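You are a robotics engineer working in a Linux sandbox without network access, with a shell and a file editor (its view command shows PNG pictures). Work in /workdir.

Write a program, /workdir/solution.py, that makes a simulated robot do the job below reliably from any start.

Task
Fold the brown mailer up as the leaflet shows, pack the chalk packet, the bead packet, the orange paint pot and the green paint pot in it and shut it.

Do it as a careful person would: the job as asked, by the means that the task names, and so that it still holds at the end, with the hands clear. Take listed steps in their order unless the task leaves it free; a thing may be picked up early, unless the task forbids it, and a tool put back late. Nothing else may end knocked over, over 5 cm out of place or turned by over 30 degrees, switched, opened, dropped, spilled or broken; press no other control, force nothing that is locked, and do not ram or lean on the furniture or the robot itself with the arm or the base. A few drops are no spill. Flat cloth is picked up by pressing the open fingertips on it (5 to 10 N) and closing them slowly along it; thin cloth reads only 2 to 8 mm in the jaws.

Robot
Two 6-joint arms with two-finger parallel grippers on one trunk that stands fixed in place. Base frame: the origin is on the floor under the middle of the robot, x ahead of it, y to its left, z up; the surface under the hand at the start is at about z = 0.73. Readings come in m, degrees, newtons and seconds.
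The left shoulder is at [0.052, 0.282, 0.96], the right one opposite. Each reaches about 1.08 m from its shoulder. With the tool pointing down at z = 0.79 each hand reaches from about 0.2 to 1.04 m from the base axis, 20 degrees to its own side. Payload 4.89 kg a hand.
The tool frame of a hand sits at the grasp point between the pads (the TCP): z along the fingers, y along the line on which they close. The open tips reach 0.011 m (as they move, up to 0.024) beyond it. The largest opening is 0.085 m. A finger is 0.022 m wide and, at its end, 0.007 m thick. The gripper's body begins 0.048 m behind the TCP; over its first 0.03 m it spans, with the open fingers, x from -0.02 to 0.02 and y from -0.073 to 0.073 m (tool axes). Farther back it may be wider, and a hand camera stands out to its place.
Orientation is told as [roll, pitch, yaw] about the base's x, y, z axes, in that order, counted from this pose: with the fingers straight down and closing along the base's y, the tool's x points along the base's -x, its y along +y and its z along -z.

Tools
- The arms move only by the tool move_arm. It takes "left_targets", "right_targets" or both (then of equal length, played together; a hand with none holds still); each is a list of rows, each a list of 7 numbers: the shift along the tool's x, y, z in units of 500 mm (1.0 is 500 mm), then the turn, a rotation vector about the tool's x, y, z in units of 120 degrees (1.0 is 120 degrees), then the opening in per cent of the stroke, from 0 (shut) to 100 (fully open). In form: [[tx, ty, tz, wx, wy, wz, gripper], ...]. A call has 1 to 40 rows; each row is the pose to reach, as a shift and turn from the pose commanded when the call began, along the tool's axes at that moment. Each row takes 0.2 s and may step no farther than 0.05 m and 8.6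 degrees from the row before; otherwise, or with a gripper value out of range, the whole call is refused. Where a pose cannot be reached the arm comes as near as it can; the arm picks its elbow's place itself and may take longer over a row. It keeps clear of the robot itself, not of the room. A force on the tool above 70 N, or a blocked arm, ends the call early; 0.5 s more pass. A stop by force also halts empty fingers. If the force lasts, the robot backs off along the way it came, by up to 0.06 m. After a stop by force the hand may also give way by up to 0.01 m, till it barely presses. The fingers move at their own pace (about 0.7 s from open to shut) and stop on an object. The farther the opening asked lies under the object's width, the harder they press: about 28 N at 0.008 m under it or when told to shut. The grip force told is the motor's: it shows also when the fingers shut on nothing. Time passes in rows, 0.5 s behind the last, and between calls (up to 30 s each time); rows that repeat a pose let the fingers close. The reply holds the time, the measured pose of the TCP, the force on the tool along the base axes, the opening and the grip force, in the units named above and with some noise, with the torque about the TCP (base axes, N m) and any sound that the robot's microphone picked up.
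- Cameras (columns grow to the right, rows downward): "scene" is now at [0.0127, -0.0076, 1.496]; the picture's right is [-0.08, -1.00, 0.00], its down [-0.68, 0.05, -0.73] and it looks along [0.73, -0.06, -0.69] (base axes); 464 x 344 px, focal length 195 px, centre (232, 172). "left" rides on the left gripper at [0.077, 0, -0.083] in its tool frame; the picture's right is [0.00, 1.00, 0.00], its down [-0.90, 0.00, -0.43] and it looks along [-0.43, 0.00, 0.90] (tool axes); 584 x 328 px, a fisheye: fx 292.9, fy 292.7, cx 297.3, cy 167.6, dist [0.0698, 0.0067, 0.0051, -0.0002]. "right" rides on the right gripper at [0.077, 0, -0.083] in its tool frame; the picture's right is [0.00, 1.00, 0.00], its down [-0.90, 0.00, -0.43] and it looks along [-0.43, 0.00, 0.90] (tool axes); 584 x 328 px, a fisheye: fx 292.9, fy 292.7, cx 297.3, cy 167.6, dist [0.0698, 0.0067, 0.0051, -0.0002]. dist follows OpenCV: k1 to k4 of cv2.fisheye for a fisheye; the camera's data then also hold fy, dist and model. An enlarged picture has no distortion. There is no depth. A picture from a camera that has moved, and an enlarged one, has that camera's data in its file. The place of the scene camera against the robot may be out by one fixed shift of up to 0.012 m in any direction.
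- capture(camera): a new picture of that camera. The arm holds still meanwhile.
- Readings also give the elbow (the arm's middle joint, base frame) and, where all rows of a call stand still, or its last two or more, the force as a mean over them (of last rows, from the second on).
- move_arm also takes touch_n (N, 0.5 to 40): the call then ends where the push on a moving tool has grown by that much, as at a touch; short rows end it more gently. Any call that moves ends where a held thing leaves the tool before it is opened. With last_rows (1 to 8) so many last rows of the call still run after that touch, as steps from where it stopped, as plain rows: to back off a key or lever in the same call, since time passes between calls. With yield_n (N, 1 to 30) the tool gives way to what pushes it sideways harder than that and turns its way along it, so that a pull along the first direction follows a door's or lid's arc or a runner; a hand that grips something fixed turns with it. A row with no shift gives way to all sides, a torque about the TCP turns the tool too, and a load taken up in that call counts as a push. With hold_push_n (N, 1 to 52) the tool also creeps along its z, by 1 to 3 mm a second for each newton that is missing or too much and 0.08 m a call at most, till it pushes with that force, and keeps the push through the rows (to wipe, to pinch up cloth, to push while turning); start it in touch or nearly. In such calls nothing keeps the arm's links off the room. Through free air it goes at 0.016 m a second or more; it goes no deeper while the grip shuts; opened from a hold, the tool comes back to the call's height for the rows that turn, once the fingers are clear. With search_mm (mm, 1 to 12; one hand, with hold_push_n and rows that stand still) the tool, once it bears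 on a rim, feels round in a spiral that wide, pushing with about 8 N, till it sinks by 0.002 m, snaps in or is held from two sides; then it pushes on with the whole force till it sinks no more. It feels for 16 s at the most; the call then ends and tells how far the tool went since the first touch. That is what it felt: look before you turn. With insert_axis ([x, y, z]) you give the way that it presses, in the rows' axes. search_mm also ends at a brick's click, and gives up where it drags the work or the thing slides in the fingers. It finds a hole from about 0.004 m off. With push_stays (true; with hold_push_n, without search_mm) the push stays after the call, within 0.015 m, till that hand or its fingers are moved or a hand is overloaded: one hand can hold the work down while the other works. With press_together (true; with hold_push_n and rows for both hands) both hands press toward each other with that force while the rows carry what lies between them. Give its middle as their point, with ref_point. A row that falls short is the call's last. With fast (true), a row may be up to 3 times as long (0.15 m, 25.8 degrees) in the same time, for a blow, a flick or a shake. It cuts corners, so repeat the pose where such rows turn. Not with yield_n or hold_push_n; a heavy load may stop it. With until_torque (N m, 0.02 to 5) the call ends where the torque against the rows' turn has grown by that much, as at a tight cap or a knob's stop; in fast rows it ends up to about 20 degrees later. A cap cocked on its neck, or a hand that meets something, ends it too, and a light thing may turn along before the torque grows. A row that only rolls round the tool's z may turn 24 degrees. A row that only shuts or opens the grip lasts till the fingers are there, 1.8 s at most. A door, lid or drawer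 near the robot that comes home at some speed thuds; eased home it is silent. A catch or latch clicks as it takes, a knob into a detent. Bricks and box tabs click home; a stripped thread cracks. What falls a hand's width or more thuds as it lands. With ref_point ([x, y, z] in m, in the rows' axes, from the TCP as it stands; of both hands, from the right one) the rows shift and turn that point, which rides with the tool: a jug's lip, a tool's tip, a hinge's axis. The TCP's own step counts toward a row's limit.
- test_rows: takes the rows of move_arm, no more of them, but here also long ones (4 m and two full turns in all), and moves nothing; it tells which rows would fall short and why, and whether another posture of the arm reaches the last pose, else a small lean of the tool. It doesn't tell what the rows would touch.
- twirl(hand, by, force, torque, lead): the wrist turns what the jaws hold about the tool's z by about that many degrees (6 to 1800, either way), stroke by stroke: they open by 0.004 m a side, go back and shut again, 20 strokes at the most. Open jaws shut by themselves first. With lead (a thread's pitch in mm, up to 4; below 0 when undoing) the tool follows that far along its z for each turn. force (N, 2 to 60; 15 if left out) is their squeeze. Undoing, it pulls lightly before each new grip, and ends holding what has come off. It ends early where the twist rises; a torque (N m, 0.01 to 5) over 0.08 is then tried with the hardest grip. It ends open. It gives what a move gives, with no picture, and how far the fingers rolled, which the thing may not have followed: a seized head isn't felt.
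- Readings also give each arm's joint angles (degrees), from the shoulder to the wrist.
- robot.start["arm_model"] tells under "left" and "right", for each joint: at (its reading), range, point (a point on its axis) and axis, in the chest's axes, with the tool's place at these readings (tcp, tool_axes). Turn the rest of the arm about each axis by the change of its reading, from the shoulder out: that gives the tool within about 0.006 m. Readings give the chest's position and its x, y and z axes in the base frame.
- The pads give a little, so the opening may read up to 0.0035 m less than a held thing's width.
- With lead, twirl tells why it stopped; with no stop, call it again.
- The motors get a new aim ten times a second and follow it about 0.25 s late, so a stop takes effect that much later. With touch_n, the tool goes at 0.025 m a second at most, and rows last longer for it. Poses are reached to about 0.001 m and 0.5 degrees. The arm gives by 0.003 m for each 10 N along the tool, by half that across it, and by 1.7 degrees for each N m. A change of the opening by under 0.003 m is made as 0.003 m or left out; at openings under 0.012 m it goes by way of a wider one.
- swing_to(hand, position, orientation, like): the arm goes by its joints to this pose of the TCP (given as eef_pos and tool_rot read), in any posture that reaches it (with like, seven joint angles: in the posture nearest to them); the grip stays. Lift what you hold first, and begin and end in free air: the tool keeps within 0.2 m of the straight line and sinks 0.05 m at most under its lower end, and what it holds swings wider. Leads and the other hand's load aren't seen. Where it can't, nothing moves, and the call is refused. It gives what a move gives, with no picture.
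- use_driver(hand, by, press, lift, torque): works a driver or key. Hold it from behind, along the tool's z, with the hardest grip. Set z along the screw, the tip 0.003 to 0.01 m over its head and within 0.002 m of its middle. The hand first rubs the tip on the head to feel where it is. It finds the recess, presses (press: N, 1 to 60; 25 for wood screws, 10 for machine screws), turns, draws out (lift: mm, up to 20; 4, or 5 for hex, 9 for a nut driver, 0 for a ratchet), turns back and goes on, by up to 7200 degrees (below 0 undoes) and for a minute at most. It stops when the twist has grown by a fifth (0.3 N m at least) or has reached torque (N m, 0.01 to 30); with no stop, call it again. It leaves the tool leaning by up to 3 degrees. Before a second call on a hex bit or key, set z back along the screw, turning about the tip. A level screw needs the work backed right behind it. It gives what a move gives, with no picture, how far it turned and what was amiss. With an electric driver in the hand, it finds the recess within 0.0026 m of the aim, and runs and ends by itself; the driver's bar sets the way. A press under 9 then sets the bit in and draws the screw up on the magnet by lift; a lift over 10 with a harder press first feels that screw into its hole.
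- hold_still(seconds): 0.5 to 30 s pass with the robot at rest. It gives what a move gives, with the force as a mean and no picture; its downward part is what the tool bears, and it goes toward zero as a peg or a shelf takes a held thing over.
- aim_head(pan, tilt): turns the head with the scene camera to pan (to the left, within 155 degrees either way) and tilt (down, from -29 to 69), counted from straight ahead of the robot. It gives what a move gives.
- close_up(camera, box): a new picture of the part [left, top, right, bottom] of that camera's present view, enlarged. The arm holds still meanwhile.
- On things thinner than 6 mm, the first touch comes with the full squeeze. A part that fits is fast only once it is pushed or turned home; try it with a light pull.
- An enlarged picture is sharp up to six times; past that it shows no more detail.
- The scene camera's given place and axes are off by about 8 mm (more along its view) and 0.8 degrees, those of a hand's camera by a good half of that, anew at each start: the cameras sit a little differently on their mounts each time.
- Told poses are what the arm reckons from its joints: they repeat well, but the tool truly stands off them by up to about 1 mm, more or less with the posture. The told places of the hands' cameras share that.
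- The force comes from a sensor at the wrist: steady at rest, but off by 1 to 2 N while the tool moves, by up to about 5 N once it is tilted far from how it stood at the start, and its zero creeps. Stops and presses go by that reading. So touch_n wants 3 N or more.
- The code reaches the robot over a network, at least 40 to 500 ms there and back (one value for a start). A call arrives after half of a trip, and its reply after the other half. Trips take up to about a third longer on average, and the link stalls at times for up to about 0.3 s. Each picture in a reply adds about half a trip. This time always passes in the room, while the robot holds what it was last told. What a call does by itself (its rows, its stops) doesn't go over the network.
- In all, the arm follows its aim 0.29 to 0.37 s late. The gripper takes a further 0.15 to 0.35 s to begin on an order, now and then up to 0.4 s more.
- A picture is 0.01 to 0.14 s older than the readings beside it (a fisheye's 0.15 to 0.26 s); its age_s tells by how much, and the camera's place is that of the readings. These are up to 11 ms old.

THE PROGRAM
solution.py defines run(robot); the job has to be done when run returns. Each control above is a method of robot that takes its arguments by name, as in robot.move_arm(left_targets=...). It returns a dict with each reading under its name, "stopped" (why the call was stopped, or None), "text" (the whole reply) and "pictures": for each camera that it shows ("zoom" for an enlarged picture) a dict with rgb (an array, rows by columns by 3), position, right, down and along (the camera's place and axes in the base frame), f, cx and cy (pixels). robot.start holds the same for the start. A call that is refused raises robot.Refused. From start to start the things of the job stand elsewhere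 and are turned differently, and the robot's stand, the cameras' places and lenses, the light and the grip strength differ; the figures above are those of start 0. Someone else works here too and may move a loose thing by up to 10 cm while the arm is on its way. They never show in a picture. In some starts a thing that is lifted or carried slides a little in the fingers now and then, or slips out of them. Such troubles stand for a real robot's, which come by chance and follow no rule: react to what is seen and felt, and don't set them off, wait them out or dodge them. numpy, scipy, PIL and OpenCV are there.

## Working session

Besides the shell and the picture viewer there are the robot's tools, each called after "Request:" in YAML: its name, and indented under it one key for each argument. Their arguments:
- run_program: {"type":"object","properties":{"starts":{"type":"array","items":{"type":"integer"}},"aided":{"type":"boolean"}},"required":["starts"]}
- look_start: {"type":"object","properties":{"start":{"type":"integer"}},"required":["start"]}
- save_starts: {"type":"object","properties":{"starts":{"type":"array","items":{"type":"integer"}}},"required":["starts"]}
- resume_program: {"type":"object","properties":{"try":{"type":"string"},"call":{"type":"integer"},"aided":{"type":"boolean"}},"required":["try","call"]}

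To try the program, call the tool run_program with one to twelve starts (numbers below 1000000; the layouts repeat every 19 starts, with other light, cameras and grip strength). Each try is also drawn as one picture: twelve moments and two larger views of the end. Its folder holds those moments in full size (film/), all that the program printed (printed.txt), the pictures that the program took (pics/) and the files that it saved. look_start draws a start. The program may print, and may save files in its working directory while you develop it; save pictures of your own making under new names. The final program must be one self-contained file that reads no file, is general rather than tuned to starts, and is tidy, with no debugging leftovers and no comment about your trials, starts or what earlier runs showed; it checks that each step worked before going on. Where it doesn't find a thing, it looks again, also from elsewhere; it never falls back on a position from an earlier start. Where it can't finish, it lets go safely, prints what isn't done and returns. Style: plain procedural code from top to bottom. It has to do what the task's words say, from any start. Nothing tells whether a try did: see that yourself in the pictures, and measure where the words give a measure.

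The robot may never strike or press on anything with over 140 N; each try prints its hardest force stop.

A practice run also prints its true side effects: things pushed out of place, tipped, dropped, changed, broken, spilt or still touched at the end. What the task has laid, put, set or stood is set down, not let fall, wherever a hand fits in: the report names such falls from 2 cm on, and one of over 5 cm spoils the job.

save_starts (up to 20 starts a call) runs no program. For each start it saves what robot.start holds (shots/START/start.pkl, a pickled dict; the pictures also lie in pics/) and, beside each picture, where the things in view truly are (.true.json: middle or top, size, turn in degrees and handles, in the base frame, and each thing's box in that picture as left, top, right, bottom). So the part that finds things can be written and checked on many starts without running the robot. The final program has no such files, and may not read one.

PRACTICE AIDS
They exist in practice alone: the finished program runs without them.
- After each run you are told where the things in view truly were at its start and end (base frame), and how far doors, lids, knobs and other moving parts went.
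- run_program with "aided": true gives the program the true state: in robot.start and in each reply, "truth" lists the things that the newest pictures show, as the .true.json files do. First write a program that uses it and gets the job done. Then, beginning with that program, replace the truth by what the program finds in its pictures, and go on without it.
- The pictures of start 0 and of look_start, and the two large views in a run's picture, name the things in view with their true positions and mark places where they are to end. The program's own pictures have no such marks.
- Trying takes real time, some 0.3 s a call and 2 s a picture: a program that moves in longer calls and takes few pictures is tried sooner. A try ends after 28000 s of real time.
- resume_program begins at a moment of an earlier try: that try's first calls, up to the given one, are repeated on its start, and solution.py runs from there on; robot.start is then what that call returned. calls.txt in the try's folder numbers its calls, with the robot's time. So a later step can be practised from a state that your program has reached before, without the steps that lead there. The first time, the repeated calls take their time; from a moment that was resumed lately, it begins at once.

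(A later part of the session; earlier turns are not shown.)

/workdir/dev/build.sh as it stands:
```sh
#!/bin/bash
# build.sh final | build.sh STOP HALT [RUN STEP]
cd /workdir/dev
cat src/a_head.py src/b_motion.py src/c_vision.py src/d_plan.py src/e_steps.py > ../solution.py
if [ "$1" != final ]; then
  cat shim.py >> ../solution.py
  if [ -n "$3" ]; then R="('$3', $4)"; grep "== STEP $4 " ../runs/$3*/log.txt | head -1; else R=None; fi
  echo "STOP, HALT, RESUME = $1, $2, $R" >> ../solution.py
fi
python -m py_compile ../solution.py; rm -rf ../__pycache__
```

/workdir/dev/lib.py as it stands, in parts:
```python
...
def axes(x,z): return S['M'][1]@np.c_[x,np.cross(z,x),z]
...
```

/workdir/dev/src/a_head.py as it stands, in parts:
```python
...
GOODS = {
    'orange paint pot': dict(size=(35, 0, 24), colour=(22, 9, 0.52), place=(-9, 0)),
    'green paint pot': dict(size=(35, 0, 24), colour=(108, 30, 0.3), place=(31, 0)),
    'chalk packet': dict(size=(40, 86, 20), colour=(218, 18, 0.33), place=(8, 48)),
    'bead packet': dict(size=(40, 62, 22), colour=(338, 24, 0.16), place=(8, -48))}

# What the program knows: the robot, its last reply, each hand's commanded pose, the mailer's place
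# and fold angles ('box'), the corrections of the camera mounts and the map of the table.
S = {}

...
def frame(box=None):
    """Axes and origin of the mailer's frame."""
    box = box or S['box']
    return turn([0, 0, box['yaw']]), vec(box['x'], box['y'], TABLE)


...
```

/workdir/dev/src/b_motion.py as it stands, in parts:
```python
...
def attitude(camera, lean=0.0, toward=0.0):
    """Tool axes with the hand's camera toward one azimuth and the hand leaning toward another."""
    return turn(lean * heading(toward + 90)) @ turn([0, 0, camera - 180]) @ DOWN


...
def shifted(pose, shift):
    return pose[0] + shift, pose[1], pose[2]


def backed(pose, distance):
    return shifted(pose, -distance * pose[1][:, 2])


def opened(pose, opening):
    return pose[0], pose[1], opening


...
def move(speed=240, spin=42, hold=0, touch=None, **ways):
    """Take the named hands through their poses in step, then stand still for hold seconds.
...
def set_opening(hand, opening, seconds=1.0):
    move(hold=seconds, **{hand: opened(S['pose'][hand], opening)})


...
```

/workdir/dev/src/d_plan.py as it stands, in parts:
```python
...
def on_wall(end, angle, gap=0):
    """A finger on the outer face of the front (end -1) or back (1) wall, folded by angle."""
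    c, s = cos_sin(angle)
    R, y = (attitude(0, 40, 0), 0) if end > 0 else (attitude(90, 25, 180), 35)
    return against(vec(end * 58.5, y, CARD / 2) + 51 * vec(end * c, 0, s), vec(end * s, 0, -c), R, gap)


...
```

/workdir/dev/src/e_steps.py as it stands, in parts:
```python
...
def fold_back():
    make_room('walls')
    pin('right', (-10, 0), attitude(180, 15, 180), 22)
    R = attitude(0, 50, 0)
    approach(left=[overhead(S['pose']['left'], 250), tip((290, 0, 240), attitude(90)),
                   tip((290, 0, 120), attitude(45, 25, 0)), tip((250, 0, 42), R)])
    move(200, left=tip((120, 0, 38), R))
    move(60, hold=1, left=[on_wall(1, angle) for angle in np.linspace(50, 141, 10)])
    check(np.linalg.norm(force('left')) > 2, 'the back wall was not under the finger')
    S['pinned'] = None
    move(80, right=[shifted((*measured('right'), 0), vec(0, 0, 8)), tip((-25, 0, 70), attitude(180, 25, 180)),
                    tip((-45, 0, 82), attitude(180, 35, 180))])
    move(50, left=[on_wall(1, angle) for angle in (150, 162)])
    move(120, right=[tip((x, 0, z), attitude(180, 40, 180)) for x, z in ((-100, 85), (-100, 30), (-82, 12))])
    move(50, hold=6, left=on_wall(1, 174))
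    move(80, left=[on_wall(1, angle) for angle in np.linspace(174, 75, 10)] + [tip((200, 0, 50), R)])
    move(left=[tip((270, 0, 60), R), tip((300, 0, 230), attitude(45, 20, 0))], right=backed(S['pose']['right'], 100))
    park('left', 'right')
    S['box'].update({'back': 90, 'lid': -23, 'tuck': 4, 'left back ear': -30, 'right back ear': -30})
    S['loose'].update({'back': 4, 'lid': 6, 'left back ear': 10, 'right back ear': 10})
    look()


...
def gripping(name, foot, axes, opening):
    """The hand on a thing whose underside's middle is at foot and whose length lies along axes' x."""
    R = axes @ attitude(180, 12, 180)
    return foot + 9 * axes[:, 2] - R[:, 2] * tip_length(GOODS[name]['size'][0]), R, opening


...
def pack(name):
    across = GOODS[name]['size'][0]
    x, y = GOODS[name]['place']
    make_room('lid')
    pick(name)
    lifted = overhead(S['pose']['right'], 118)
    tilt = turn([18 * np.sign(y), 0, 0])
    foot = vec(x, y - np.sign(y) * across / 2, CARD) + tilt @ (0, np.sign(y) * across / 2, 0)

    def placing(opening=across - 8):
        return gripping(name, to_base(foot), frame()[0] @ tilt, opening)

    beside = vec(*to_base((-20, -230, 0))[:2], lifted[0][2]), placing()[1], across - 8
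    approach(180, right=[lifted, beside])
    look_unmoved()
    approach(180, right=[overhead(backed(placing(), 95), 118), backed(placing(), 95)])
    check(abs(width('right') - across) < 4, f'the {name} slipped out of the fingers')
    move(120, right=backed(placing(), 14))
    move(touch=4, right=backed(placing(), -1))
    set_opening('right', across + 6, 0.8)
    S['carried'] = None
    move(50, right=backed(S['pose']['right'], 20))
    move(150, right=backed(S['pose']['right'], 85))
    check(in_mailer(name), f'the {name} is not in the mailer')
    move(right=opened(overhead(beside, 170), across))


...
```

```bash
cd /workdir; cut -c1-260 runs/047_start17/log.txt
```

```text
== STEP 2 fold the front wall n=33 t=71 @0.7,-0.4,-0.3
   PLAN walls now -199 best 35 at [700. 160.  90.]
34 78s make_room:854<fold_front:917 | L(-25,-83,38.6) w2.9 F(-1,-0,1) @5.2,-22.2,93.7  
35 80s release_front:825<make_room<fold_front:917 | L(-75,35,45.4) w68.0 F(-0,0,0) F=49 @15.0,1.0,-0.0  
36 81s release_front:826<make_room<fold_front:917 | L(-75,35,113.3) w68.0 F(-1,0,0)   
37 85s park:316<release_front<make_room | L(379,251,274.0) w68.0 F(0,2,0)   
   LOOK 38 moved 4.5 share 0.85 box 699,156,89.7 err @-1.2,0.1,0.3 F=48/49
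39 91s approach:301<pin<fold_front:918 | L(25,35,17.0) w0.0 F(-1,-0,0) @-1.2,0.1,0.3  
40 92s pin:333<fold_front:918 | L(25,35,9.3) w0.0 F(0,-0,1)   
41 94s press:324<pin<fold_front:918 | L(25,35,9.0) w0.0 F(-2,-4,18)   
42 98s approach:301<fold_front:920 | L F(-1,-1,20) | R(-117,35,10.0) w0.0 F(1,-0,0) @-0.2,0.1,0.3  
43 106s fold_front:921 | L F(3,-4,18) | R(-9,34,19.2) w0.0 F(-9,2,16) F=161 lfe=-77 rfe=-77 @1.8,0.1,0.3  
44 110s fold_front:923 | L F(3,-3,19) | R(-136,34,133.3) w0.0 F(-0,-0,0) F=94 lfe=-42   
45 112s unpin:342<fold_front:926 | L(26,35,13.7) w0.0 F(0,0,-0) @0.8,0.1,0.3  
46 113s unpin:343<fold_front:926 | L(98,36,97.8) w0.0 F(1,-0,-0)   
== STEP 3 raise the back wall n=46 t=113 @0.8,0.1,0.3
47 119s approach:301<scoop<raise_back:936 | L(264,-1,131.7) w84.7 F(1,0,0) rfe=-42   
   LOOK 48 moved 2.3 share 0.88 box 699,158,89.9 err @-1.1,0.1,0.1 F=91/94 lfe=-40/-42 rfe=-40/-42
49 121s approach:301<scoop<raise_back:936 | L(264,1,11.4) w84.7 F(-1,1,0) @-1.1,0.1,0.1  
50 122s scoop:879<raise_back:936 | L(264,0,2.1) w85.1 F(-0,-1,1)   
51 124s scoop:882<raise_back:936 | L(264,-0,2.7) w84.7 F(0,-1,-0)   
52 128s approach:301<pin<scoop | R(-10,-0,16.5) w0.0 F(-0,0,0)   
53 130s pin:333<scoop<raise_back:936 | R(-10,-0,5.5) w0.0 F(-0,-0,2) @-0.1,0.1,0.1  
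54 132s press:324<pin<scoop | R(-10,-0,5.1) w0.0 F(1,-7,16)   
55 133s press:324<pin<scoop | R(-10,-0,5.0) w0.0 F(-2,-7,23)   
56 136s scoop:885<raise_back:936 | L(254,1,2.5) w85.1 F(9,-1,-1) | R F(-3,-6,23) @-1.1,0.1,0.1  
57 138s scoop:892<raise_back:936 | L(254,0,2.5) w85.6 F(9,0,-1) | R F(-3,-7,23)   
58 142s scoop:894<raise_back:936 | L(216,-0,56.6) w85.1 F(4,-2,1) | R F(-8,-3,24) tk=68 @-3.1,1.1,0.1  
59 147s close_on_flap:803<scoop<raise_back:936 | L(236,0,39.0) w2.9 F(3,-1,1) | R F(-7,-4,24) tk=90 @-2.1,1.1,0.1  
60 153s raise_back:937 | L(13,0,211.4) w2.9 F(-1,-1,9) | R F(-6,-3,24) tk=-21 B=93 Lid=18   
61 156s raise_back:939 | L(160,1,184.7) w2.9 F(4,0,6) | R F(-7,-3,24) tk=31 B=45 Lid=15   
62 159s set_opening:308<raise_back:940 | L(160,0,191.1) w60.1 F(0,-1,-0) | R F(-6,-3,24) tk=8 B=49 Lid=7   
63 162s raise_back:941 | L(179,0,246.3) w60.1 F(-1,-1,-0) | R F(-6,-3,24) B=41 tk=7   
== STEP 4 fold the back wall n=63 t=162 @-2.1,1.1,0.1
64 167s approach:301<fold_back:950 | L(250,-0,42.6) w0.0 F(-0,-2,-1) | R F(-6,-3,24)   
65 169s fold_back:952 | L(119,-0,37.9) w0.0 F(0,0,0) | R F(-5,-3,24) B=50   
66 173s fold_back:953 | L(23,-1,36.7) w0.0 F(9,4,6) | R F(-6,-2,24) B=136 Lid=-48 rbe=-3 lbe=-3   
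67 175s fold_back:956 | R(-45,-0,82.5) w0.0 F(-0,0,-1) Lid=-23 tk=1 @-5.1,1.1,0.1  
68 177s fold_back:958 | L(13,-2,28.0) w0.0 F(5,2,14) B=139 Lid=-30 tk=-3 rbe=-6 lbe=-6 @-17.1,0.1,0.1  
69 179s fold_back:959 | R(-83,1,12.9) w0.0 F(-3,-1,0) F=98 Lid=-21 rbe=-10 lbe=-10   
70 186s fold_back:960 | L(10,-2,23.6) w0.0 F(3,5,25) B=149 rbe=-30 lbe=-30   
71 191s fold_back:961 | L(200,-1,49.0) w0.0 F(-0,0,0) F=94 B=82 @-15.1,0.1,0.1  
72 194s fold_back:962 | L(300,1,229.7) w0.0 F(0,1,0) | R(-147,0,88.9) w0.0 F(-1,-0,-1)   
73 199s park:316<fold_back:963 | L(361,250,264.6) w0.0 F(-0,1,0) | R(-497,280,268.7) w0.0 F(1,-1,-0) lbe=-13   
   LOOK 74 moved 14.7 share 0.79 box 700,144,89.6 err @-1.1,0.6,0.4 F=93/94 lfe=-41/-42 rfe=-41/-42 B=85/82 Lid=-27/-21 lbe=-15/-13 rbe=-30/-30
== STEP 5 fold the right back ear in n=74 t=199 @-1.1,0.6,0.4
   PLAN right now -252 best 35 at [700. 170.   0.]
75 201s park:316<make_room<fold_ear:971 | L(374,252,264.6) w0.0 F(0,1,0) | R(-484,277,268.6) w0.0 F(1,-1,-0) @-1.1,0.6,0.4  
76 205s approach:301<grip_front<make_room | L(-59,-36,108.4) w43.6 F(0,2,1) rbe=-13   
77 206s grip_front:812<make_room<fold_ear:971 | L(-59,-35,38.7) w43.6 F(0,1,0)   
78 209s set_opening:308<grip_front<make_room | L(-59,-35,36.0) w2.9 F(1,-0,1) F=90 B=81 @-0.1,0.6,-0.6  
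79 216s make_room:854<fold_ear:971 | L(-9,58,38.2) w2.9 F(-0,-1,0) @26.9,-0.2,-89.6 t1  
80 218s release_front:825<make_room<fold_ear:971 | L(-59,-34,40.7) w44.0 F(1,-0,0) @0.0,1.0,0.0  
81 219s release_front:826<make_room<fold_ear:971 | L(-59,-34,109.3) w44.0 F(1,-1,0)   
82 223s park:316<release_front<make_room | L(-248,351,269.6) w44.0 F(1,-1,0)   
   LOOK 83 moved 1.9 share 0.89 box 700,172,-0.2 err @-0.1,-0.5,0.2 F=92/90 lfe=-43/-42 rfe=-43/-42 B=81/81 Lid=-25/-21 lbe=-13/-13 rbe=-15/-13
84 229s approach:301<pin<fold_ear:972 | L(0,16,17.2) w0.0 F(1,0,0) @-0.1,-0.5,0.2  
85 230s pin:333<fold_ear:972 | L(-0,16,7.1) w0.0 F(-0,-0,1)   
86 232s press:324<pin<fold_ear:972 | L(-0,16,6.7) w0.0 F(0,0,14)   
87 237s approach:301<fold_ear:974 | L F(0,0,14) | R(113,-129,12.0) w0.0 F(1,-1,0)   
88 246s fold_ear:975 | L F(0,0,14) | R(28,-56,12.1) w0.0 F(-3,0,-2) rbe=147 B=79   
89 250s fold_ear:976 | L F(0,1,14) | R(16,-190,99.1) w0.0 F(-1,0,-1) F=88 rbe=84   
== STEP 6 fold the right front ear in n=89 t=250 @-0.1,-0.5,0.2
90 258s approach:301<fold_ear:974 | L F(0,0,14) | R(-114,-122,12.1) w0.0 F(-2,0,-2)   
91 267s fold_ear:975 | L F(0,0,14) | R(-30,-63,11.8) w0.0 F(2,-1,2) rfe=150   
92 268s fold_ear:975 | L F(0,0,14) | R(-30,-63,11.8) w0.0 F(3,-1,1)   
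93 273s fold_ear:976 | L F(0,1,14) | R(-55,-194,89.6) w0.0 F(1,-0,0) rfe=87   
== STEP 7 fold the left back ear in n=93 t=273 @-0.1,-0.5,0.2
94 274s unpin:342<pin<fold_ear:972 | L(-0,16,10.8) w0.0 F(-1,1,-1)   
95 276s unpin:343<pin<fold_ear:972 | L(-1,63,110.7) w0.0 F(-0,-1,-1)   
96 282s approach:301<pin<fold_ear:972 | R(1,-15,17.2) w0.0 F(1,0,2)   
97 284s pin:333<fold_ear:972 | R(0,-15,7.6) w0.0 F(0,-0,1)   
98 285s press:324<pin<fold_ear:972 | R(0,-15,7.2) w0.0 F(3,1,12)   
99 287s press:324<pin<fold_ear:972 | R(0,-15,7.1) w0.0 F(4,1,15)   
100 290s approach:301<fold_ear:974 | L(114,129,12.4) w0.0 F(0,-0,0) | R F(3,0,16) @-1.1,-0.5,0.2  
101 298s fold_ear:975 | L(28,56,12.0) w0.0 F(-3,1,-1) | R F(2,-0,16) lbe=146   
102 302s fold_ear:976 | L(16,191,98.1) w0.0 F(-1,0,-0) | R F(2,-0,16) lbe=84   
== STEP 8 fold the left front ear in n=102 t=302 @-1.1,-0.5,0.2
103 310s approach:301<fold_ear:974 | L(-114,122,11.1) w0.0 F(-3,1,-1) | R F(2,-2,16)   
104 319s fold_ear:975 | L(-31,63,12.9) w0.0 F(3,-0,0) | R F(2,-2,16) lfe=148 F=90   
105 320s fold_ear:975 | L(-31,63,12.9) w0.0 F(3,-0,1) | R F(1,-2,16)   
106 325s fold_ear:976 | L(-56,194,90.6) w0.0 F(2,-1,-1) | R F(2,-2,16) F=88 lfe=86   
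== STEP 9 raise the right side wall n=106 t=325 @-1.1,-0.5,0.2
107 326s unpin:342<raise_side:990 | R(-0,-15,11.5) w0.0 F(0,1,-0)   
108 328s unpin:343<raise_side:990 | R(-2,-62,111.7) w0.0 F(0,0,-0)   
109 333s approach:301<scoop<raise_side:991 | R(-1,-193,132.3) w85.1 F(1,1,0)   
   LOOK 110 moved 1.0 share 0.85 box 699,171,-0.2 err @-0.1,-0.4,0.2 F=93/88 lfe=85/86 rfe=85/87 B=79/79 Lid=-24/-21 lbe=85/84 rbe=84/84
111 335s approach:301<scoop<raise_side:991 | R(-1,-193,11.2) w85.1 F(-0,-1,0) @-0.1,-0.4,0.2  
112 336s scoop:879<raise_side:991 | R(0,-193,2.1) w85.1 F(0,1,0)   
113 338s scoop:882<raise_side:991 | R(-0,-193,3.1) w85.1 F(0,0,-1)   
114 344s approach:301<pin<scoop | L(0,14,17.4) w0.0 F(2,0,0)   
115 346s pin:333<scoop<raise_side:991 | L(-0,16,7.2) w0.0 F(1,-1,2)   
116 348s press:324<pin<scoop | L(-0,16,6.5) w0.0 F(2,-1,22)   
117 350s scoop:885<raise_side:991 | L F(1,1,22) | R(-0,-183,2.1) w85.6 F(-0,-10,-1)   
118 353s scoop:892<raise_side:991 | L F(1,1,22) | R(-0,-182,1.8) w85.6 F(1,-9,0) @-0.1,0.6,0.2  
119 357s scoop:894<raise_side:991 | L F(1,2,22) | R(-0,-141,60.0) w85.1 F(0,-2,1) RI=45 RT=19 RO=5   
120 361s close_on_flap:803<scoop<raise_side:991 | L F(1,2,22) | R(-0,-161,38.8) w2.9 F(1,-2,1) RI=65   
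121 364s raise_side:992 | L F(-1,1,25) | R(-1,-93,103.8) w2.9 F(-0,-1,-9) RI=1 RT=2 RO=87 rbe=89 rfe=89 @-0.1,-0.4,0.2 t1  
122 366s raise_side:994 | L F(-1,0,24) | R(-1,-128,92.6) w2.9 F(0,6,-9) RI=24 RT=6 RO=58 rbe=84 rfe=87   
123 369s set_opening:308<raise_side:995 | L F(1,-0,22) | R(-1,-129,96.3) w51.3 F(0,0,-0) RO=48 @-0.1,-0.4,0.2  
124 370s raise_side:996 | L F(1,-0,21) | R(-1,-150,156.6) w51.3 F(0,1,-1) RI=22   
== STEP 10 turn over the right side wall n=124 t=370 @-0.1,-0.4,0.2
125 372s press:324<pin<roll_side:1003 | L(-1,15,6.6) w0.0 F(1,-1,26)   
126 375s approach:301<roll_side:1004 | L F(1,-1,26) | R(-0,-233,53.9) w55.2 F(-0,-1,-1)   
127 382s roll_side:1007 | L F(-6,-2,28) | R(-18,-84,34.2) w18.0 F(8,7,16) RT=42 RI=123 rfe=90 RO=90 rbe=90 @-4.1,-0.4,-1.8  
128 385s roll_side:1008 | L F(-6,-1,28) | R(-20,-87,29.2) w9.9 F(3,-2,12) RT=56 B=80   
== STEP 11 latch the right side wall n=128 t=385 @-4.1,-0.4,-1.8
129 386s unpin:342<latch_side:1023 | L(-4,15,10.8) w0.0 F(1,-0,-0) RI=122 RT=58 @-6.1,0.6,-0.8  
130 388s unpin:343<latch_side:1023 | L(-4,62,110.5) w0.0 F(-0,-1,-1) RI=120 RT=59   
131 393s approach:301<latch_side:1024 | L(20,-95,77.8) w0.0 F(0,0,1) @-7.1,0.6,-0.8  
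132 395s press:324<latch_side:1028 | L(17,-94,70.9) w0.0 F(1,2,17) RI=118 RT=61   
133 397s press:324<latch_side:1028 | L(17,-93,70.3) w0.0 F(4,-1,28) RI=114 RT=66 B=82   
134 400s latch_side:1031 | R(-21,-86,27.9) w10.3 F(0,2,1) RI=110 RT=69   
135 402s latch_side:1031 | R(-21,-87,27.8) w9.2 F(-3,-0,2)   
136 405s latch_side:1031 | R(-21,-87,27.2) w9.7 F(-1,-0,-0) RI=102 RT=78   
137 406s press:324<latch_side:1028 | L(17,-93,69.0) w0.0 F(5,1,34) RI=99 RT=81 B=88 @-8.1,0.6,-0.8  !!{'heard': 'click, click'}
138 410s latch_side:1034 | L(20,30,115.2) w0.0 F(0,-1,-0) @-7.1,0.6,-0.8  
139 414s set_opening:308<latch_side:1035 | R(-22,-87,29.2) w30.4 F(-1,1,-0)   
140 415s latch_side:1036 | R(-55,-87,117.5) w30.4 F(-1,2,-0)   
141 419s park:316<latch_side:1037 | L(-249,347,268.0) w0.0 F(-1,-1,0) | R(-278,-510,268.0) w30.4 F(1,2,1)   
   LOOK 142 moved 8.7 share 0.87 box 692,173,-0.8 err @0.1,-0.9,-0.2 F=93/88 lfe=85/86 B=87/88 Lid=-20/-21 lbe=86/84
== STEP 12 raise the left side wall n=142 t=419 @0.1,-0.9,-0.2
143 422s approach:301<scoop<raise_side:991 | L(1,193,133.0) w85.1 F(0,0,-0) @0.1,-0.9,-0.2  
   LOOK 144 moved 0.1 share 0.88 box 692,173,-0.8 err @0.2,-0.8,-0.2 F=93/88 lfe=85/86 B=88/88 Lid=-21/-21 lbe=86/84
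145 425s approach:301<scoop<raise_side:991 | L(-1,193,11.2) w85.1 F(-1,-1,1) @0.2,-0.8,-0.2  
146 426s scoop:879<raise_side:991 | L(-0,193,2.0) w85.1 F(-0,0,-0)   
147 428s scoop:882<raise_side:991 | L(-0,192,2.9) w85.1 F(0,1,-0)   
148 432s approach:301<pin<scoop | R(0,-15,16.7) w0.0 F(-0,0,1)   
149 434s pin:333<scoop<raise_side:991 | R(0,-15,7.4) w0.0 F(0,0,1)   
150 436s press:324<pin<scoop | R(-0,-15,7.0) w0.0 F(6,-1,18)   
151 437s press:324<pin<scoop | R(-0,-15,6.9) w0.0 F(5,-1,22)   
152 440s scoop:885<raise_side:991 | L(0,183,2.2) w85.6 F(-1,8,-1) | R F(5,-2,22)   
153 442s scoop:892<raise_side:991 | L(0,182,1.6) w85.6 F(-1,10,0) | R F(4,-2,22)   
154 446s scoop:894<raise_side:991 | L(-0,141,59.6) w85.1 F(-0,2,0) | R F(5,-2,22) LI=48 LT=17 LO=5   
155 451s close_on_flap:803<scoop<raise_side:991 | L(0,161,38.4) w2.9 F(-0,3,1) | R F(4,-2,23) LI=68   
156 454s raise_side:992 | L(-0,93,103.0) w2.9 F(-0,2,-10) | R F(2,-2,24) LI=2 LT=0 @-0.8,-0.8,0.8 t1  
157 456s raise_side:994 | L(-0,128,91.4) w2.9 F(-1,-5,-9) | R F(3,-0,23) LI=25 LT=5 @-0.8,0.2,-0.2  
158 459s set_opening:308<raise_side:995 | L(0,128,95.0) w51.3 F(-0,0,-0) | R F(3,0,23)   
159 460s raise_side:996 | L(-0,150,156.1) w51.3 F(-1,-1,-0) | R F(3,-0,22) LI=24   
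== STEP 13 turn over the left side wall n=159 t=460 @-0.8,0.2,-0.2
160 463s approach:301<roll_side:1004 | L(-0,233,54.4) w55.2 F(1,-0,-0) | R F(3,1,22)   
161 470s roll_side:1007 | L(-25,85,25.0) w15.6 F(-2,-0,-1) | R F(-1,-0,2) lfe=90 LI=125 LO=90 LT=46 lbe=90 @-2.8,0.2,0.8 !!stopped in row 29 (left hand): the held thing left the tool; the commanded pose is now the measured one 
162 471s roll_side:1007 | L(-24,87,24.3) w15.2 F(-2,-4,2) | R(-3,-15,6.9) w0.0 F(-4,-1,27)   
163 474s roll_side:1008 | L(-24,88,22.2) w9.2 F(-4,0,1) | R F(-4,-1,26) LI=121 LT=58   
== STEP 14 latch the left side wall n=163 t=474 @-2.8,0.2,0.8
164 475s unpin:342<latch_side:1023 | R(-2,-15,10.6) w0.0 F(0,0,-0) @-2.8,0.2,-0.2  
165 476s unpin:343<latch_side:1023 | R(-3,-62,110.2) w0.0 F(0,0,-0)   
166 481s approach:301<latch_side:1024 | R(21,96,77.7) w0.0 F(-0,-0,-1)   
167 483s press:324<latch_side:1028 | R(19,95,71.3) w0.0 F(5,-0,14) LI=120 LT=60   
168 484s press:324<latch_side:1028 | R(18,94,71.2) w0.0 F(9,-0,25)   
169 486s press:324<latch_side:1028 | R(18,94,71.1) w0.0 F(8,0,28)   
170 489s latch_side:1031 | L(-24,88,22.1) w9.2 F(-1,-0,-1) LI=110 LT=70 @-3.8,0.2,-0.2  
171 492s latch_side:1031 | L(-24,88,22.0) w9.2 F(-2,1,-0)   
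172 494s latch_side:1031 | L(-24,88,21.9) w9.7 F(-1,1,-0) LI=99 LT=81   !!{'heard': 'click, click'}
173 498s latch_side:1034 | R(20,-30,114.9) w0.0 F(0,0,-0)   
174 501s set_opening:308<latch_side:1035 | L(-24,88,22.3) w30.4 F(-2,0,-0)   
175 502s latch_side:1036 | L(-54,89,117.6) w30.4 F(-2,0,-1)   
176 506s park:316<latch_side:1037 | L(-245,344,267.2) w30.4 F(-1,-0,-0) | R(-262,-517,266.8) w0.0 F(1,2,1)   
   LOOK 177 moved 4.6 share 0.89 box 688,174,-1.1 err @0.1,-1.1,0.1 F=93/88 B=89/88 Lid=-21/-21
== STEP 15 pack the orange paint pot n=177 t=506 @0.1,-1.1,0.1
   GOODS orange paint pot scene [ 798.  -298.6   -0.5    4. ] err [-1.   0.4 44.5]
179 510s approach:301<pick<pack:1103 | R(100,-475,115.5) w59.6 F(-1,1,-0) @0.1,-1.1,0.1  
   GOODS orange paint pot right [ 798.2 -299.6    0.6    4. ] err [-0.8 -0.6 45.6]
181 512s pick:1085<pack:1103 | R(113,-473,41.9) w59.6 F(0,0,0)   
182 514s pick:1086<pack:1103 | R(118,-471,16.6) w59.6 F(0,0,0)   
183 516s set_opening:308<pick<pack:1103 | R(119,-471,12.7) w35.6 F(1,-0,0)   
184 520s approach:301<pack:1112 | R(-15,-230,94.8) w35.6 F(1,0,-0) orang=[ -15. -229.   98.]t0   
   LOOK 185 moved 0.4 share 0.90 box 688,174,-1.2 err @0.2,-1.3,0.2 F=93/88 B=89/88 Lid=-21/-21
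186 523s approach:301<pack:1114 | R(-28,0,103.3) w35.6 F(0,0,-0) orang=[-27.   0. 107.]t0 @0.2,-1.3,0.2  
187 524s pack:1116 | R(-12,0,26.0) w35.6 F(-0,0,0) orang=[-11.   0.  29.]t1   
188 526s pack:1117 | R(-9,-0,11.9) w35.6 F(0,-0,2) orang=[-8. -0. 15.]t1   
189 528s set_opening:308<pack:1118 | R(-9,-0,11.5) w41.1 F(-0,-0,1)   
190 529s pack:1120 | R(-14,0,30.9) w41.1 F(-0,-0,0)   
191 531s pack:1121 | R(-31,0,113.7) w41.1 F(-0,-0,1)   
192 532s approach:301<in_mailer<pack:1122 | R(-57,-24,158.2) w0.0 F(-0,-0,1)   
194 535s pack:1123 | R(-15,-231,147.9) w35.6 F(0,0,0)   
== STEP 16 pack the green paint pot n=194 t=535 @0.2,-1.3,0.2
   GOODS green paint pot scene [ 849.2 -247.9    2.1    4. ] err [-0.8  1.1 47.1]
196 538s approach:301<pick<pack:1103 | R(148,-425,114.5) w58.7 F(0,0,-0)   
   GOODS green paint pot right [ 849.3 -248.4   63.     4. ] err [ -0.7   0.6 -72. ]
198 540s pick:1085<pack:1103 | R(164,-421,42.9) w58.7 F(-0,0,1)   
199 542s pick:1086<pack:1103 | R(169,-420,16.9) w58.7 F(0,0,1)   
200 544s set_opening:308<pick<pack:1103 | R(170,-420,13.4) w35.6 F(-0,0,1)   
201 548s approach:301<pack:1112 | R(-15,-231,96.4) w35.6 F(0,0,0) green=[ -14. -231.   99.]t0   
   LOOK 202 moved 0.1 share 0.89 box 688,174,-1.2 err @0.2,-1.4,0.2 F=93/88 B=89/88 Lid=-21/-21
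203 551s approach:301<pack:1114 | R(11,0,104.8) w35.6 F(-1,-0,-0) green=[ 11.  -0. 107.]t0 @0.2,-1.4,0.2  
204 553s pack:1116 | R(29,0,25.8) w35.6 F(1,0,0) green=[30.  0. 29.]t1   
205 554s pack:1117 | R(32,-0,12.3) w35.6 F(1,-0,1) green=[33. -1. 15.]t1   
206 557s set_opening:308<pack:1118 | R(32,-0,12.7) w40.7 F(1,0,0)   
207 558s pack:1120 | R(27,0,31.9) w40.7 F(0,0,0)   
208 559s pack:1121 | R(9,0,115.5) w40.7 F(1,0,1)   
209 561s approach:301<in_mailer<pack:1122 | R(-56,-24,157.7) w0.0 F(1,0,1)   
211 563s pack:1123 | R(-15,-231,147.7) w35.2 F(-0,-0,0)   
== STEP 17 pack the chalk packet n=211 t=563 @0.2,-1.4,0.2
   GOODS chalk packet scene [ 722.2 -222.6  -45.6    4. ] err [-0.8  1.4 -0.6]
213 567s approach:301<pick<pack:1103 | R(27,-381,115.4) w64.0 F(-0,0,1)   
   GOODS chalk packet right [ 723.8 -222.7  -45.3    4. ] err [ 0.8  1.3 -0.3]
215 568s pick:1085<pack:1103 | R(39,-392,42.3) w64.0 F(0,0,-0)   
216 570s pick:1086<pack:1103 | R(43,-396,17.4) w64.0 F(0,0,-0)   
217 573s set_opening:308<pick<pack:1103 | R(44,-396,13.2) w40.0 F(0,0,-0)   
218 577s approach:301<pack:1112 | R(-16,-224,96.6) w40.0 F(-0,-1,-2) chalk=[ -15. -224.   97.]t18   
   LOOK 219 moved 0.1 share 0.90 box 688,174,-1.2 err @0.1,-1.4,0.2 F=93/88 B=89/88 Lid=-21/-21
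220 580s approach:301<pack:1114 | R(-12,16,106.3) w40.0 F(-0,-0,-0) chalk=[-11.  15. 107.]t18 @0.1,-1.4,0.2  
221 581s pack:1116 | R(5,41,37.0) w40.0 F(-1,2,10) chalk=[ 5. 41. 38.]t18   
222 582s pack:1117 | R(6,43,37.0) w40.0 F(-1,1,2) orang=[-6.  2. 18.]t14   
223 585s set_opening:308<pack:1118 | R(6,42,38.1) w46.0 F(-0,0,3) chalk=[ 6. 46. 13.]t0 orang=[-6. -1. 15.]t1 F=89   
224 586s pack:1120 | R(2,36,56.0) w46.0 F(-0,1,0)   
225 587s pack:1121 | R(-15,11,134.6) w46.0 F(-0,0,0)   
226 589s approach:301<in_mailer<pack:1122 | R(-54,-20,159.2) w0.0 F(0,1,1)   
228 591s pack:1123 | R(-16,-224,149.4) w40.0 F(-0,-1,-0)   
== STEP 18 pack the bead packet n=228 t=591 @0.1,-1.4,0.2
   GOODS bead packet scene [ 773.1 -171.8  134.4    4. ] err [-0.9  1.2 -0.6]
230 595s approach:301<pick<pack:1103 | R(77,-329,115.4) w64.5 F(0,0,0)   
   GOODS bead packet right [ 774.5 -171.7  -45.     4. ] err [ 0.5  1.3 -0. ]
232 597s pick:1085<pack:1103 | R(89,-340,42.9) w64.5 F(0,0,0)   
233 599s pick:1086<pack:1103 | R(93,-344,17.5) w64.5 F(1,1,-0)   
234 601s set_opening:308<pick<pack:1103 | R(94,-344,13.2) w39.6 F(1,1,0)   
235 605s approach:301<pack:1112 | R(-15,-237,97.5) w39.6 F(1,0,-1) bead =[ -14. -236.   99.]t18   
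   LOOK 236 moved 0.2 share 0.88 box 688,174,-1.1 err @0.2,-1.4,0.1 F=93/89 B=89/88 Lid=-22/-21
237 607s approach:301<pack:1114 | R(-13,-70,103.6) w31.7 F(-0,0,0) bead =[ -14. -165.   11.]t0 @0.2,-1.4,0.1 !!stopped in row 6 (right hand): the held thing left the tool; the commanded pose is now the measured one !!{'heard': 'thud'}
238 608s approach:301<pack:1114 | L(-243,342,267.1) w30.4 F(-1,0,0) | R(-12,-16,104.9) w31.7 F(-1,-0,0)   
XX FAILED pack the bead packet the bead packet slipped out of the fingers
END F=89 lfe=90 rfe=90 tk=-3 B=88 Lid=-21 rbe=90 lbe=90 RI=99 RT=81 RO=90 LI=99 LT=81 LO=90
```

```bash
cd /workdir/dev; python - <<'E'
p='src/e_steps.py'; s=open(p).read()
s=s.replace("""    move(50, hold=6, left=on_wall(1, 174))
""","""    move(50, hold=5, left=[on_wall(1, 150), shifted(on_wall(1, 150), slid), shifted(on_wall(1, 174), slid)])
""")
s=s.replace("    R = attitude(0, 50, 0)\n","    R, slid = attitude(0, 50, 0), frame()[0] @ (-12, 0, 0)\n")
s=s.replace("""    set_opening('right', across + 6, 0.8)
    S['carried'] = None
    move(50, right=backed(S['pose']['right'], 20))
""","""    set_opening('right', across + 6, 0.8)
    S['carried'] = None
    if y:
        move(30, hold=0.8, right=[backed(S['pose']['right'], 6), opened(backed(S['pose']['right'], 9), across - 18)])
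    move(50, right=backed(S['pose']['right'], 20))
""")
s=s.replace("return foot + 9 * axes[:, 2]","return foot + (9 if GOODS[name]['size'][1] else 11) * axes[:, 2]")
open(p,'w').write(s)
p='src/a_head.py'; s=open(p).read()
a=s.index("    'orange paint pot': dict"); b=s.index("\n\n# What the program knows")
s=s[:a]+"""    'chalk packet': dict(size=(40, 86, 20), colour=(218, 18, 0.33), place=(8, 44)),
    'bead packet': dict(size=(40, 62, 22), colour=(338, 24, 0.16), place=(8, -44)),
    'green paint pot': dict(size=(35, 0, 24), colour=(108, 30, 0.3), place=(31, 0)),
    'orange paint pot': dict(size=(35, 0, 24), colour=(22, 9, 0.52), place=(-9, 0))}"""+s[b:]
open(p,'w').write(s)
E
./build.sh None True 047 15
```

```text
== STEP 15 pack the orange paint pot n=177 t=506 @0.1,-1.1,0.1
```

Request:
resume_program:
  try: "047_start17"
  call: 177
  aided: true

```text
start 17: the program ran to its end; ended at 719 s after 110 calls; force stops 0; side effects: none; picture: runs/048_start17/film.png
truly, at the start (base frame, m): brown mailer middle [0.696, 0.162, 0.731], turned -93.0 degrees; chalk packet middle [0.723, -0.224, 0.744], turned 45.0 degrees; brown mailer inside top [0.7, 0.162, 0.733], turned -93.0 degrees; bead packet middle [0.774, -0.173, 0.745], turned 45.0 degrees; orange paint pot middle [0.799, -0.299, 0.746], turned 45.0 degrees; green paint pot middle [0.85, -0.249, 0.746], turned 45.0 degrees; brown mailer front wall middle [0.605, 0.167, 0.731], turned to 0.0 degrees (shut 90.0, open 0.0); brown mailer left front ear middle [0.613, 0.281, 0.731], turned to -0.0 degrees (shut 90.0, open 0.0); brown mailer right front ear middle [0.599, 0.054, 0.731], turned to -0.0 degrees (shut 90.0, open 0.0); brown mailer left outer wall middle [0.704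, 0.285, 0.731], turned to -0.0 degrees (shut 90.0, open 0.0); brown mailer left wall top middle [0.706, 0.321, 0.731], turned to 0.0 degrees (shut 90.0, open 0.0); brown mailer right outer wall middle [0.689, 0.039, 0.731], turned to -0.0 degrees (shut 90.0, open 0.0); brown mailer left inner wall middle [0.708, 0.356, 0.731], turned to 0.0 degrees (shut 90.0, open 0.0); brown mailer back wall middle [0.788, 0.156, 0.731], turned to -0.0 degrees (shut 90.0, open 0.0); brown mailer right wall top middle [0.687, 0.003, 0.731], turned to 0.0 degrees (shut 90.0, open 0.0); brown mailer left back ear middle [0.793, 0.27, 0.731], turned to 0.0 degrees (shut 90.0, open 0.0)
truly, at the end (base frame, m): brown mailer middle [0.706, 0.177, 0.731], turned -90.0 degrees; brown mailer inside top [0.71, 0.177, 0.733], turned -90.0 degrees; brown mailer left wall top middle [0.706, 0.265, 0.797], turned to 79.3 degrees (shut 90.0, open 0.0); brown mailer left front ear middle [0.673, 0.265, 0.763], turned to 89.5 degrees (shut 90.0, open 0.0); brown mailer left outer wall middle [0.706, 0.268, 0.764], turned to 89.7 degrees (shut 90.0, open 0.0); brown mailer left inner wall middle [0.706, 0.261, 0.766], turned to 100.1 degrees (shut 90.0, open 0.0); brown mailer left lid wing middle [0.707, 0.257, 0.77], turned to 89.0 degrees (shut 90.0, open 0.0)
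truly, parts that move: brown mailer front wall turns from 90 (shut) to 0 (open) degrees: 0 at the start, 0 to 160.9 on the way, 89.2 at the end; brown mailer left front ear turns from 90 (shut) to 0 (open) degrees: -0 at the start, -77.2 to 147.8 on the way, 89.5 at the end; brown mailer right front ear turns from 90 (shut) to 0 (open) degrees: -0 at the start, -77.2 to 150 on the way, 89.5 at the end; brown mailer left outer wall turns from 90 (shut) to 0 (open) degrees: -0 at the start, -0 to 90.5 on the way, 89.7 at the end; brown mailer left wall top turns from 90 (shut) to 0 (open) degrees: 0 at the start, 0 to 81.1 on the way, 79.3 at the end; brown mailer right outer wall turns from 90 (shut) to 0 (open) degrees: -0 at the start, -0 to 90.4 on the way, 89.7 at the end; brown mailer left inner wall turns from 90 (shut) to 0 (open) degrees: 0 at the start, 0 to 125.4 on the way, 100.1 at the end; brown mailer back wall turns from 90 (shut) to 0 (open) degrees: -0 at the start, -0 to 148.8 on the way, 91 at the end
The mailer is folded, packed and shut.
```

```bash
cd /workdir; cut -c1-230 runs/048_start17/log.txt | grep -v "pick\|GOODS"; ls runs/048_start17/pics | grep png | tail -4
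```

```text
== STEP 15 pack the chalk packet n=177 t=506 @0.1,-1.1,0.1
184 520s approach:301<pack:1112 | R(-15,-223,97.1) w40.0 F(-1,-1,-1) chalk=[ -14. -221.   92.]t18   
   LOOK 185 moved 0.5 share 0.89 box 688,174,-1.2 err @0.2,-1.4,0.2 F=93/88 B=89/88 Lid=-21/-21
186 523s approach:301<pack:1114 | R(-12,11,106.4) w40.0 F(1,-0,0) chalk=[-12.  13. 101.]t18 @0.2,-1.4,0.2  
187 525s pack:1116 | R(5,37,30.6) w40.0 F(0,1,-0) chalk=[ 5. 39. 26.]t18   
188 526s pack:1117 | R(7,38,24.0) w40.0 F(0,1,1) chalk=[ 7. 40. 19.]t18 @1.2,-0.4,0.2  
189 528s set_opening:308<pack:1118 | R(7,38,24.9) w46.0 F(0,0,0) chalk=[ 7. 41. 13.]t0   
190 530s pack:1121 | R(5,37,30.8) w22.0 F(-0,0,0)   
191 532s pack:1122 | R(1,30,48.9) w22.0 F(0,0,0)   
192 533s pack:1123 | R(-17,4,128.6) w22.0 F(0,0,0)   
193 535s approach:301<in_mailer<pack:1124 | R(-55,-24,157.8) w0.0 F(1,0,1)   
195 537s pack:1125 | R(-16,-224,149.5) w40.0 F(-1,0,-0)   
== STEP 16 pack the bead packet n=195 t=537 @1.2,-0.4,0.2
202 550s approach:301<pack:1112 | R(-16,-237,96.9) w39.2 F(0,0,-2) bead =[ -15. -236.   99.]t18   
   LOOK 203 moved 1.8 share 0.88 box 689,175,-1.1 err @-0.0,-1.5,0.1 F=93/88 B=89/88 Lid=-22/-21
204 554s approach:301<pack:1114 | R(-12,-11,106.3) w39.2 F(-0,-0,0) bead =[-11. -11. 108.]t18 @-0.0,-1.5,0.1  
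205 555s pack:1116 | R(5,-36,30.5) w39.2 F(1,1,1) bead =[  7. -35.  32.]t18   
206 557s pack:1117 | R(8,-41,17.8) w39.2 F(0,0,1) bead =[  9. -40.  19.]t18   
207 559s set_opening:308<pack:1118 | R(8,-40,19.0) w46.4 F(0,0,1) bead =[  9. -43.  14.]t0   
208 561s pack:1121 | R(7,-38,24.7) w22.4 F(1,0,0) bead =[  9. -47.  14.]t0 F=89   
209 562s pack:1122 | R(3,-32,43.4) w22.4 F(0,0,0)   
210 564s pack:1123 | R(-15,-6,122.2) w22.4 F(0,0,0)   
211 566s approach:301<in_mailer<pack:1124 | R(-56,-24,157.9) w0.0 F(-0,-0,1)   
213 568s pack:1125 | R(-18,-238,149.8) w40.5 F(1,1,0)   
== STEP 17 pack the green paint pot n=213 t=568 @-0.0,-1.5,0.1
220 581s approach:301<pack:1112 | R(-15,-230,96.6) w36.1 F(0,-0,-1) green=[ -14. -230.   97.]t0   
   LOOK 221 moved 0.2 share 0.90 box 689,175,-1.1 err @-0.2,-1.4,0.1 F=93/89 B=89/88 Lid=-22/-21
222 584s approach:301<pack:1114 | R(10,0,106.9) w36.1 F(-0,0,0) green=[ 12.   1. 107.]t0 @-0.2,-1.4,0.1  
223 586s pack:1116 | R(28,-0,27.6) w36.1 F(-0,0,0) green=[29.  0. 28.]t0   
224 587s pack:1117 | R(29,0,25.9) w36.1 F(1,0,1) @0.8,-0.4,0.1  
225 589s set_opening:308<pack:1118 | R(28,0,26.3) w41.1 F(-0,-0,0) green=[30.  0. 15.]t0   
226 590s pack:1122 | R(25,-0,45.4) w41.1 F(-1,0,-0)   
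227 592s pack:1123 | R(6,-1,128.6) w41.1 F(-0,-0,-0)   
228 594s approach:301<in_mailer<pack:1124 | R(-56,-24,157.4) w0.0 F(-0,-1,0)   
230 596s pack:1125 | R(-14,-230,147.6) w34.8 F(-0,0,-1)   
== STEP 18 pack the orange paint pot n=230 t=596 @0.8,-0.4,0.1
237 609s approach:301<pack:1112 | R(-15,-229,97.3) w36.1 F(-0,-0,0) orang=[ -14. -229.   98.]t0   
   LOOK 238 moved 0.7 share 0.90 box 690,176,-1.1 err @0.4,-0.9,0.1 F=93/89 B=89/88 Lid=-22/-21
239 612s approach:301<pack:1114 | R(-28,-1,106.8) w36.1 F(0,-0,-0) orang=[-27.  -0. 107.]t0 @0.4,-0.9,0.1  
240 614s pack:1116 | R(-11,1,27.9) w36.1 F(-0,0,-0) orang=[-10.   1.  28.]t0   
241 615s pack:1117 | R(-10,1,25.8) w36.1 F(0,0,1)   
242 617s set_opening:308<pack:1118 | R(-10,1,26.3) w41.1 F(-1,0,0) orang=[-10.   1.  15.]t0   
243 618s pack:1122 | R(-15,0,45.2) w41.1 F(-0,0,-0)   
244 620s pack:1123 | R(-33,1,128.1) w41.1 F(-0,-0,0)   
245 622s approach:301<in_mailer<pack:1124 | R(-56,-23,157.8) w0.0 F(-0,0,-0)   
247 624s pack:1125 | R(-16,-230,147.4) w34.8 F(0,0,0)   
== STEP 19 crease the tuck flap n=247 t=624 @0.4,-0.9,0.1
248 626s park:316<crease_tuck:1131 | R(-261,-520,266.8) w34.8 F(1,0,2)   
   LOOK 249 moved 0.5 share 0.90 box 690,176,-1.1 err @0.1,-1.3,0.1 F=93/89 B=89/88 Lid=-22/-21
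250 630s approach:301<crease_tuck:1134 | L(124,-0,275.0) w68.4 F(-1,1,0) @0.1,-1.3,0.1  
251 632s crease_tuck:1135 | L(124,-0,205.6) w68.4 F(1,0,0)   
252 635s crease_tuck:1136 | L(106,-0,201.0) w2.9 F(0,-2,-1) chalk=[15. 41. 13.]t0 bead =[ 17. -49.  14.]t0 orang=[-2.  1. 15.]t0 green=[37. -1. 15.]t0 tk=19 Lid=-19 B=90 @8.1,-1.2,0.1  
253 643s crease_tuck:1138 | L(85,-0,181.6) w3.3 F(-0,0,9) chalk=[19. 41. 13.]t0 green=[41. -1. 15.]t0 tk=92 Lid=-22 @11.1,-1.1,0.1  
254 646s crease_tuck:1139 | L(79,-0,200.1) w2.9 F(0,1,2) tk=48 Lid=-14 B=91   
255 648s set_opening:308<crease_tuck:1140 | L(78,-0,200.2) w34.1 F(-2,1,-1) Lid=-17   
256 649s crease_tuck:1141 | L(32,1,265.5) w34.1 F(-0,0,-2)   
257 653s park:316<crease_tuck:1143 | L(-246,339,267.9) w34.1 F(1,-1,-0)   
   LOOK 258 moved 12.1 share 0.98 box 701,176,-1.4 err @-0.3,-1.4,0.4 F=93/89 B=91/91 Lid=-17/-17 tk=48/48
== STEP 20 fold the wings in n=258 t=653 @-0.3,-1.4,0.4
259 658s approach:301<fold_wings:1154 | L(86,135,178.0) w42.9 F(1,-0,-0) | R(87,-135,177.9) w40.7 F(1,0,2) @-0.3,-1.4,0.4  
260 659s fold_wings:1156 | L(80,117,138.1) w42.9 F(-0,-1,-0) | R(79,-117,137.5) w40.7 F(-0,0,0)   
261 662s fold_wings:1157 | L(72,117,139.6) w2.9 F(0,-3,-1) | R(72,-117,139.3) w2.9 F(-0,2,-1) bead =[  9. -48.  15.]t0 orang=[-10.   1.  15.]t0 Lid=-12 @0.6,-0.3,-0.6  
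262 670s fold_wings:1160 | L(-21,79,91.8) w2.9 F(-4,-1,-1) | R(-21,-79,91.5) w3.3 F(-3,1,-4) chalk=[ 1. 41. 13.]t0 bead =[  2. -48.  14.]t0 orang=[-23.   1.  15.]t0 green=[24.  0. 15.]t0 rw=91 lw=92   
263 672s set_opening:308<fold_wings:1162 | L(-21,79,91.8) w14.7 F(-3,1,-0) lw=88   
264 674s fold_wings:1164 | L(-58,78,105.4) w14.7 F(-3,1,-1) Lid=44   
265 678s approach:301<fold_wings:1165 | L(28,10,119.0) w0.0 F(0,-1,-1) @0.6,-0.3,0.4  
266 679s fold_wings:1167 | L(25,10,114.0) w0.0 F(-1,0,0)   
267 682s set_opening:308<fold_wings:1168 | R(-21,-79,91.4) w14.7 F(-3,-1,-6) rw=88   
268 683s fold_wings:1170 | R(-58,-78,104.8) w14.7 F(-3,-2,-6) @-0.4,-0.4,0.4  
269 684s fold_wings:1171 | R(-108,-108,125.6) w0.0 F(-3,-1,-6) Lid=42 @-1.4,-0.4,0.4  
== STEP 21 shut the lid n=269 t=684 @-1.4,-0.4,0.4
270 686s shut_lid:1177 | L(21,10,111.6) w0.0 F(1,1,3) Lid=44 @-3.4,0.6,0.4  
271 690s approach:301<shut_lid:1178 | R(-76,-0,146.9) w0.0 F(-3,-1,-4) chalk=[-3. 41. 13.]t0 orang=[-27.   1.  15.]t0 green=[20.  0. 15.]t0 @-4.4,-0.5,0.4  
272 694s shut_lid:1179 | R(-38,-0,95.6) w0.0 F(-4,1,1) chalk=[ 7. 42. 13.]t0 bead =[ 10. -50.  14.]t0 orang=[-17.   0.  15.]t0 green=[31.  0. 15.]t0 tk=115 Lid=51 @6.6,-0.2,1.4  
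273 695s shut_lid:1181 | L(17,10,107.2) w0.0 F(2,1,2) | R(-41,-0,87.6) w0.0 F(-2,-0,1) Lid=55   
274 697s shut_lid:1181 | L(13,10,102.6) w0.0 F(4,0,5) | R(-43,-0,82.0) w0.0 F(-3,-1,-1) tk=112 Lid=60 @6.6,0.8,1.4  
275 698s shut_lid:1181 | L(10,10,97.3) w0.0 F(2,0,5) | R(-48,-0,78.5) w0.0 F(-2,-1,-1) tk=107 Lid=65   
276 700s shut_lid:1181 | L(6,10,89.7) w0.0 F(2,0,4) | R(-52,-0,75.9) w0.0 F(0,-0,-0) tk=103 Lid=71 @5.6,0.8,1.4  
277 701s shut_lid:1183 | R(-91,-0,70.1) w0.0 F(1,-0,-1)   
278 703s shut_lid:1185 | L(3,10,82.9) w0.0 F(0,0,4) Lid=77 tk=100 @4.6,0.8,1.4  
279 704s shut_lid:1185 | L(2,10,78.7) w0.0 F(0,-0,4) Lid=80 tk=98   
280 706s shut_lid:1185 | L(2,10,73.9) w0.0 F(1,-0,2) Lid=84 tk=95   
281 707s shut_lid:1185 | L(1,10,69.6) w0.0 F(-0,-0,4) Lid=88 tk=92   
282 709s shut_lid:1185 | L(1,10,66.6) w0.0 F(-1,-1,4) Lid=91 LT=79 tk=89   
283 710s shut_lid:1185 | L(2,9,65.6) w0.0 F(-2,-0,10)   
284 711s shut_lid:1185 | L(2,10,65.3) w0.0 F(-3,-0,17)   
285 713s shut_lid:1188 | L(1,10,149.8) w0.0 F(-0,-0,1) RT=79   
286 718s park:316<shut_lid:1189 | L(-260,336,266.2) w0.0 F(-0,0,1) | R(-271,-522,265.8) w0.0 F(3,1,3)   
   LOOK 287 moved 8.2 share 0.98 box 707,178,-0.1 err @-0.6,-1.0,0.1 F=93/89 B=91/91 Lid=90/91 tk=90/89
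END F=89 lfe=90 rfe=90 tk=89 B=91 Lid=91 rbe=90 lbe=90 RI=99 RT=79 RO=90 LI=99 LT=79 LO=90 rw=88 lw=88
295_right.png
298_zoom.png
308_zoom.png
338_zoom.png
```

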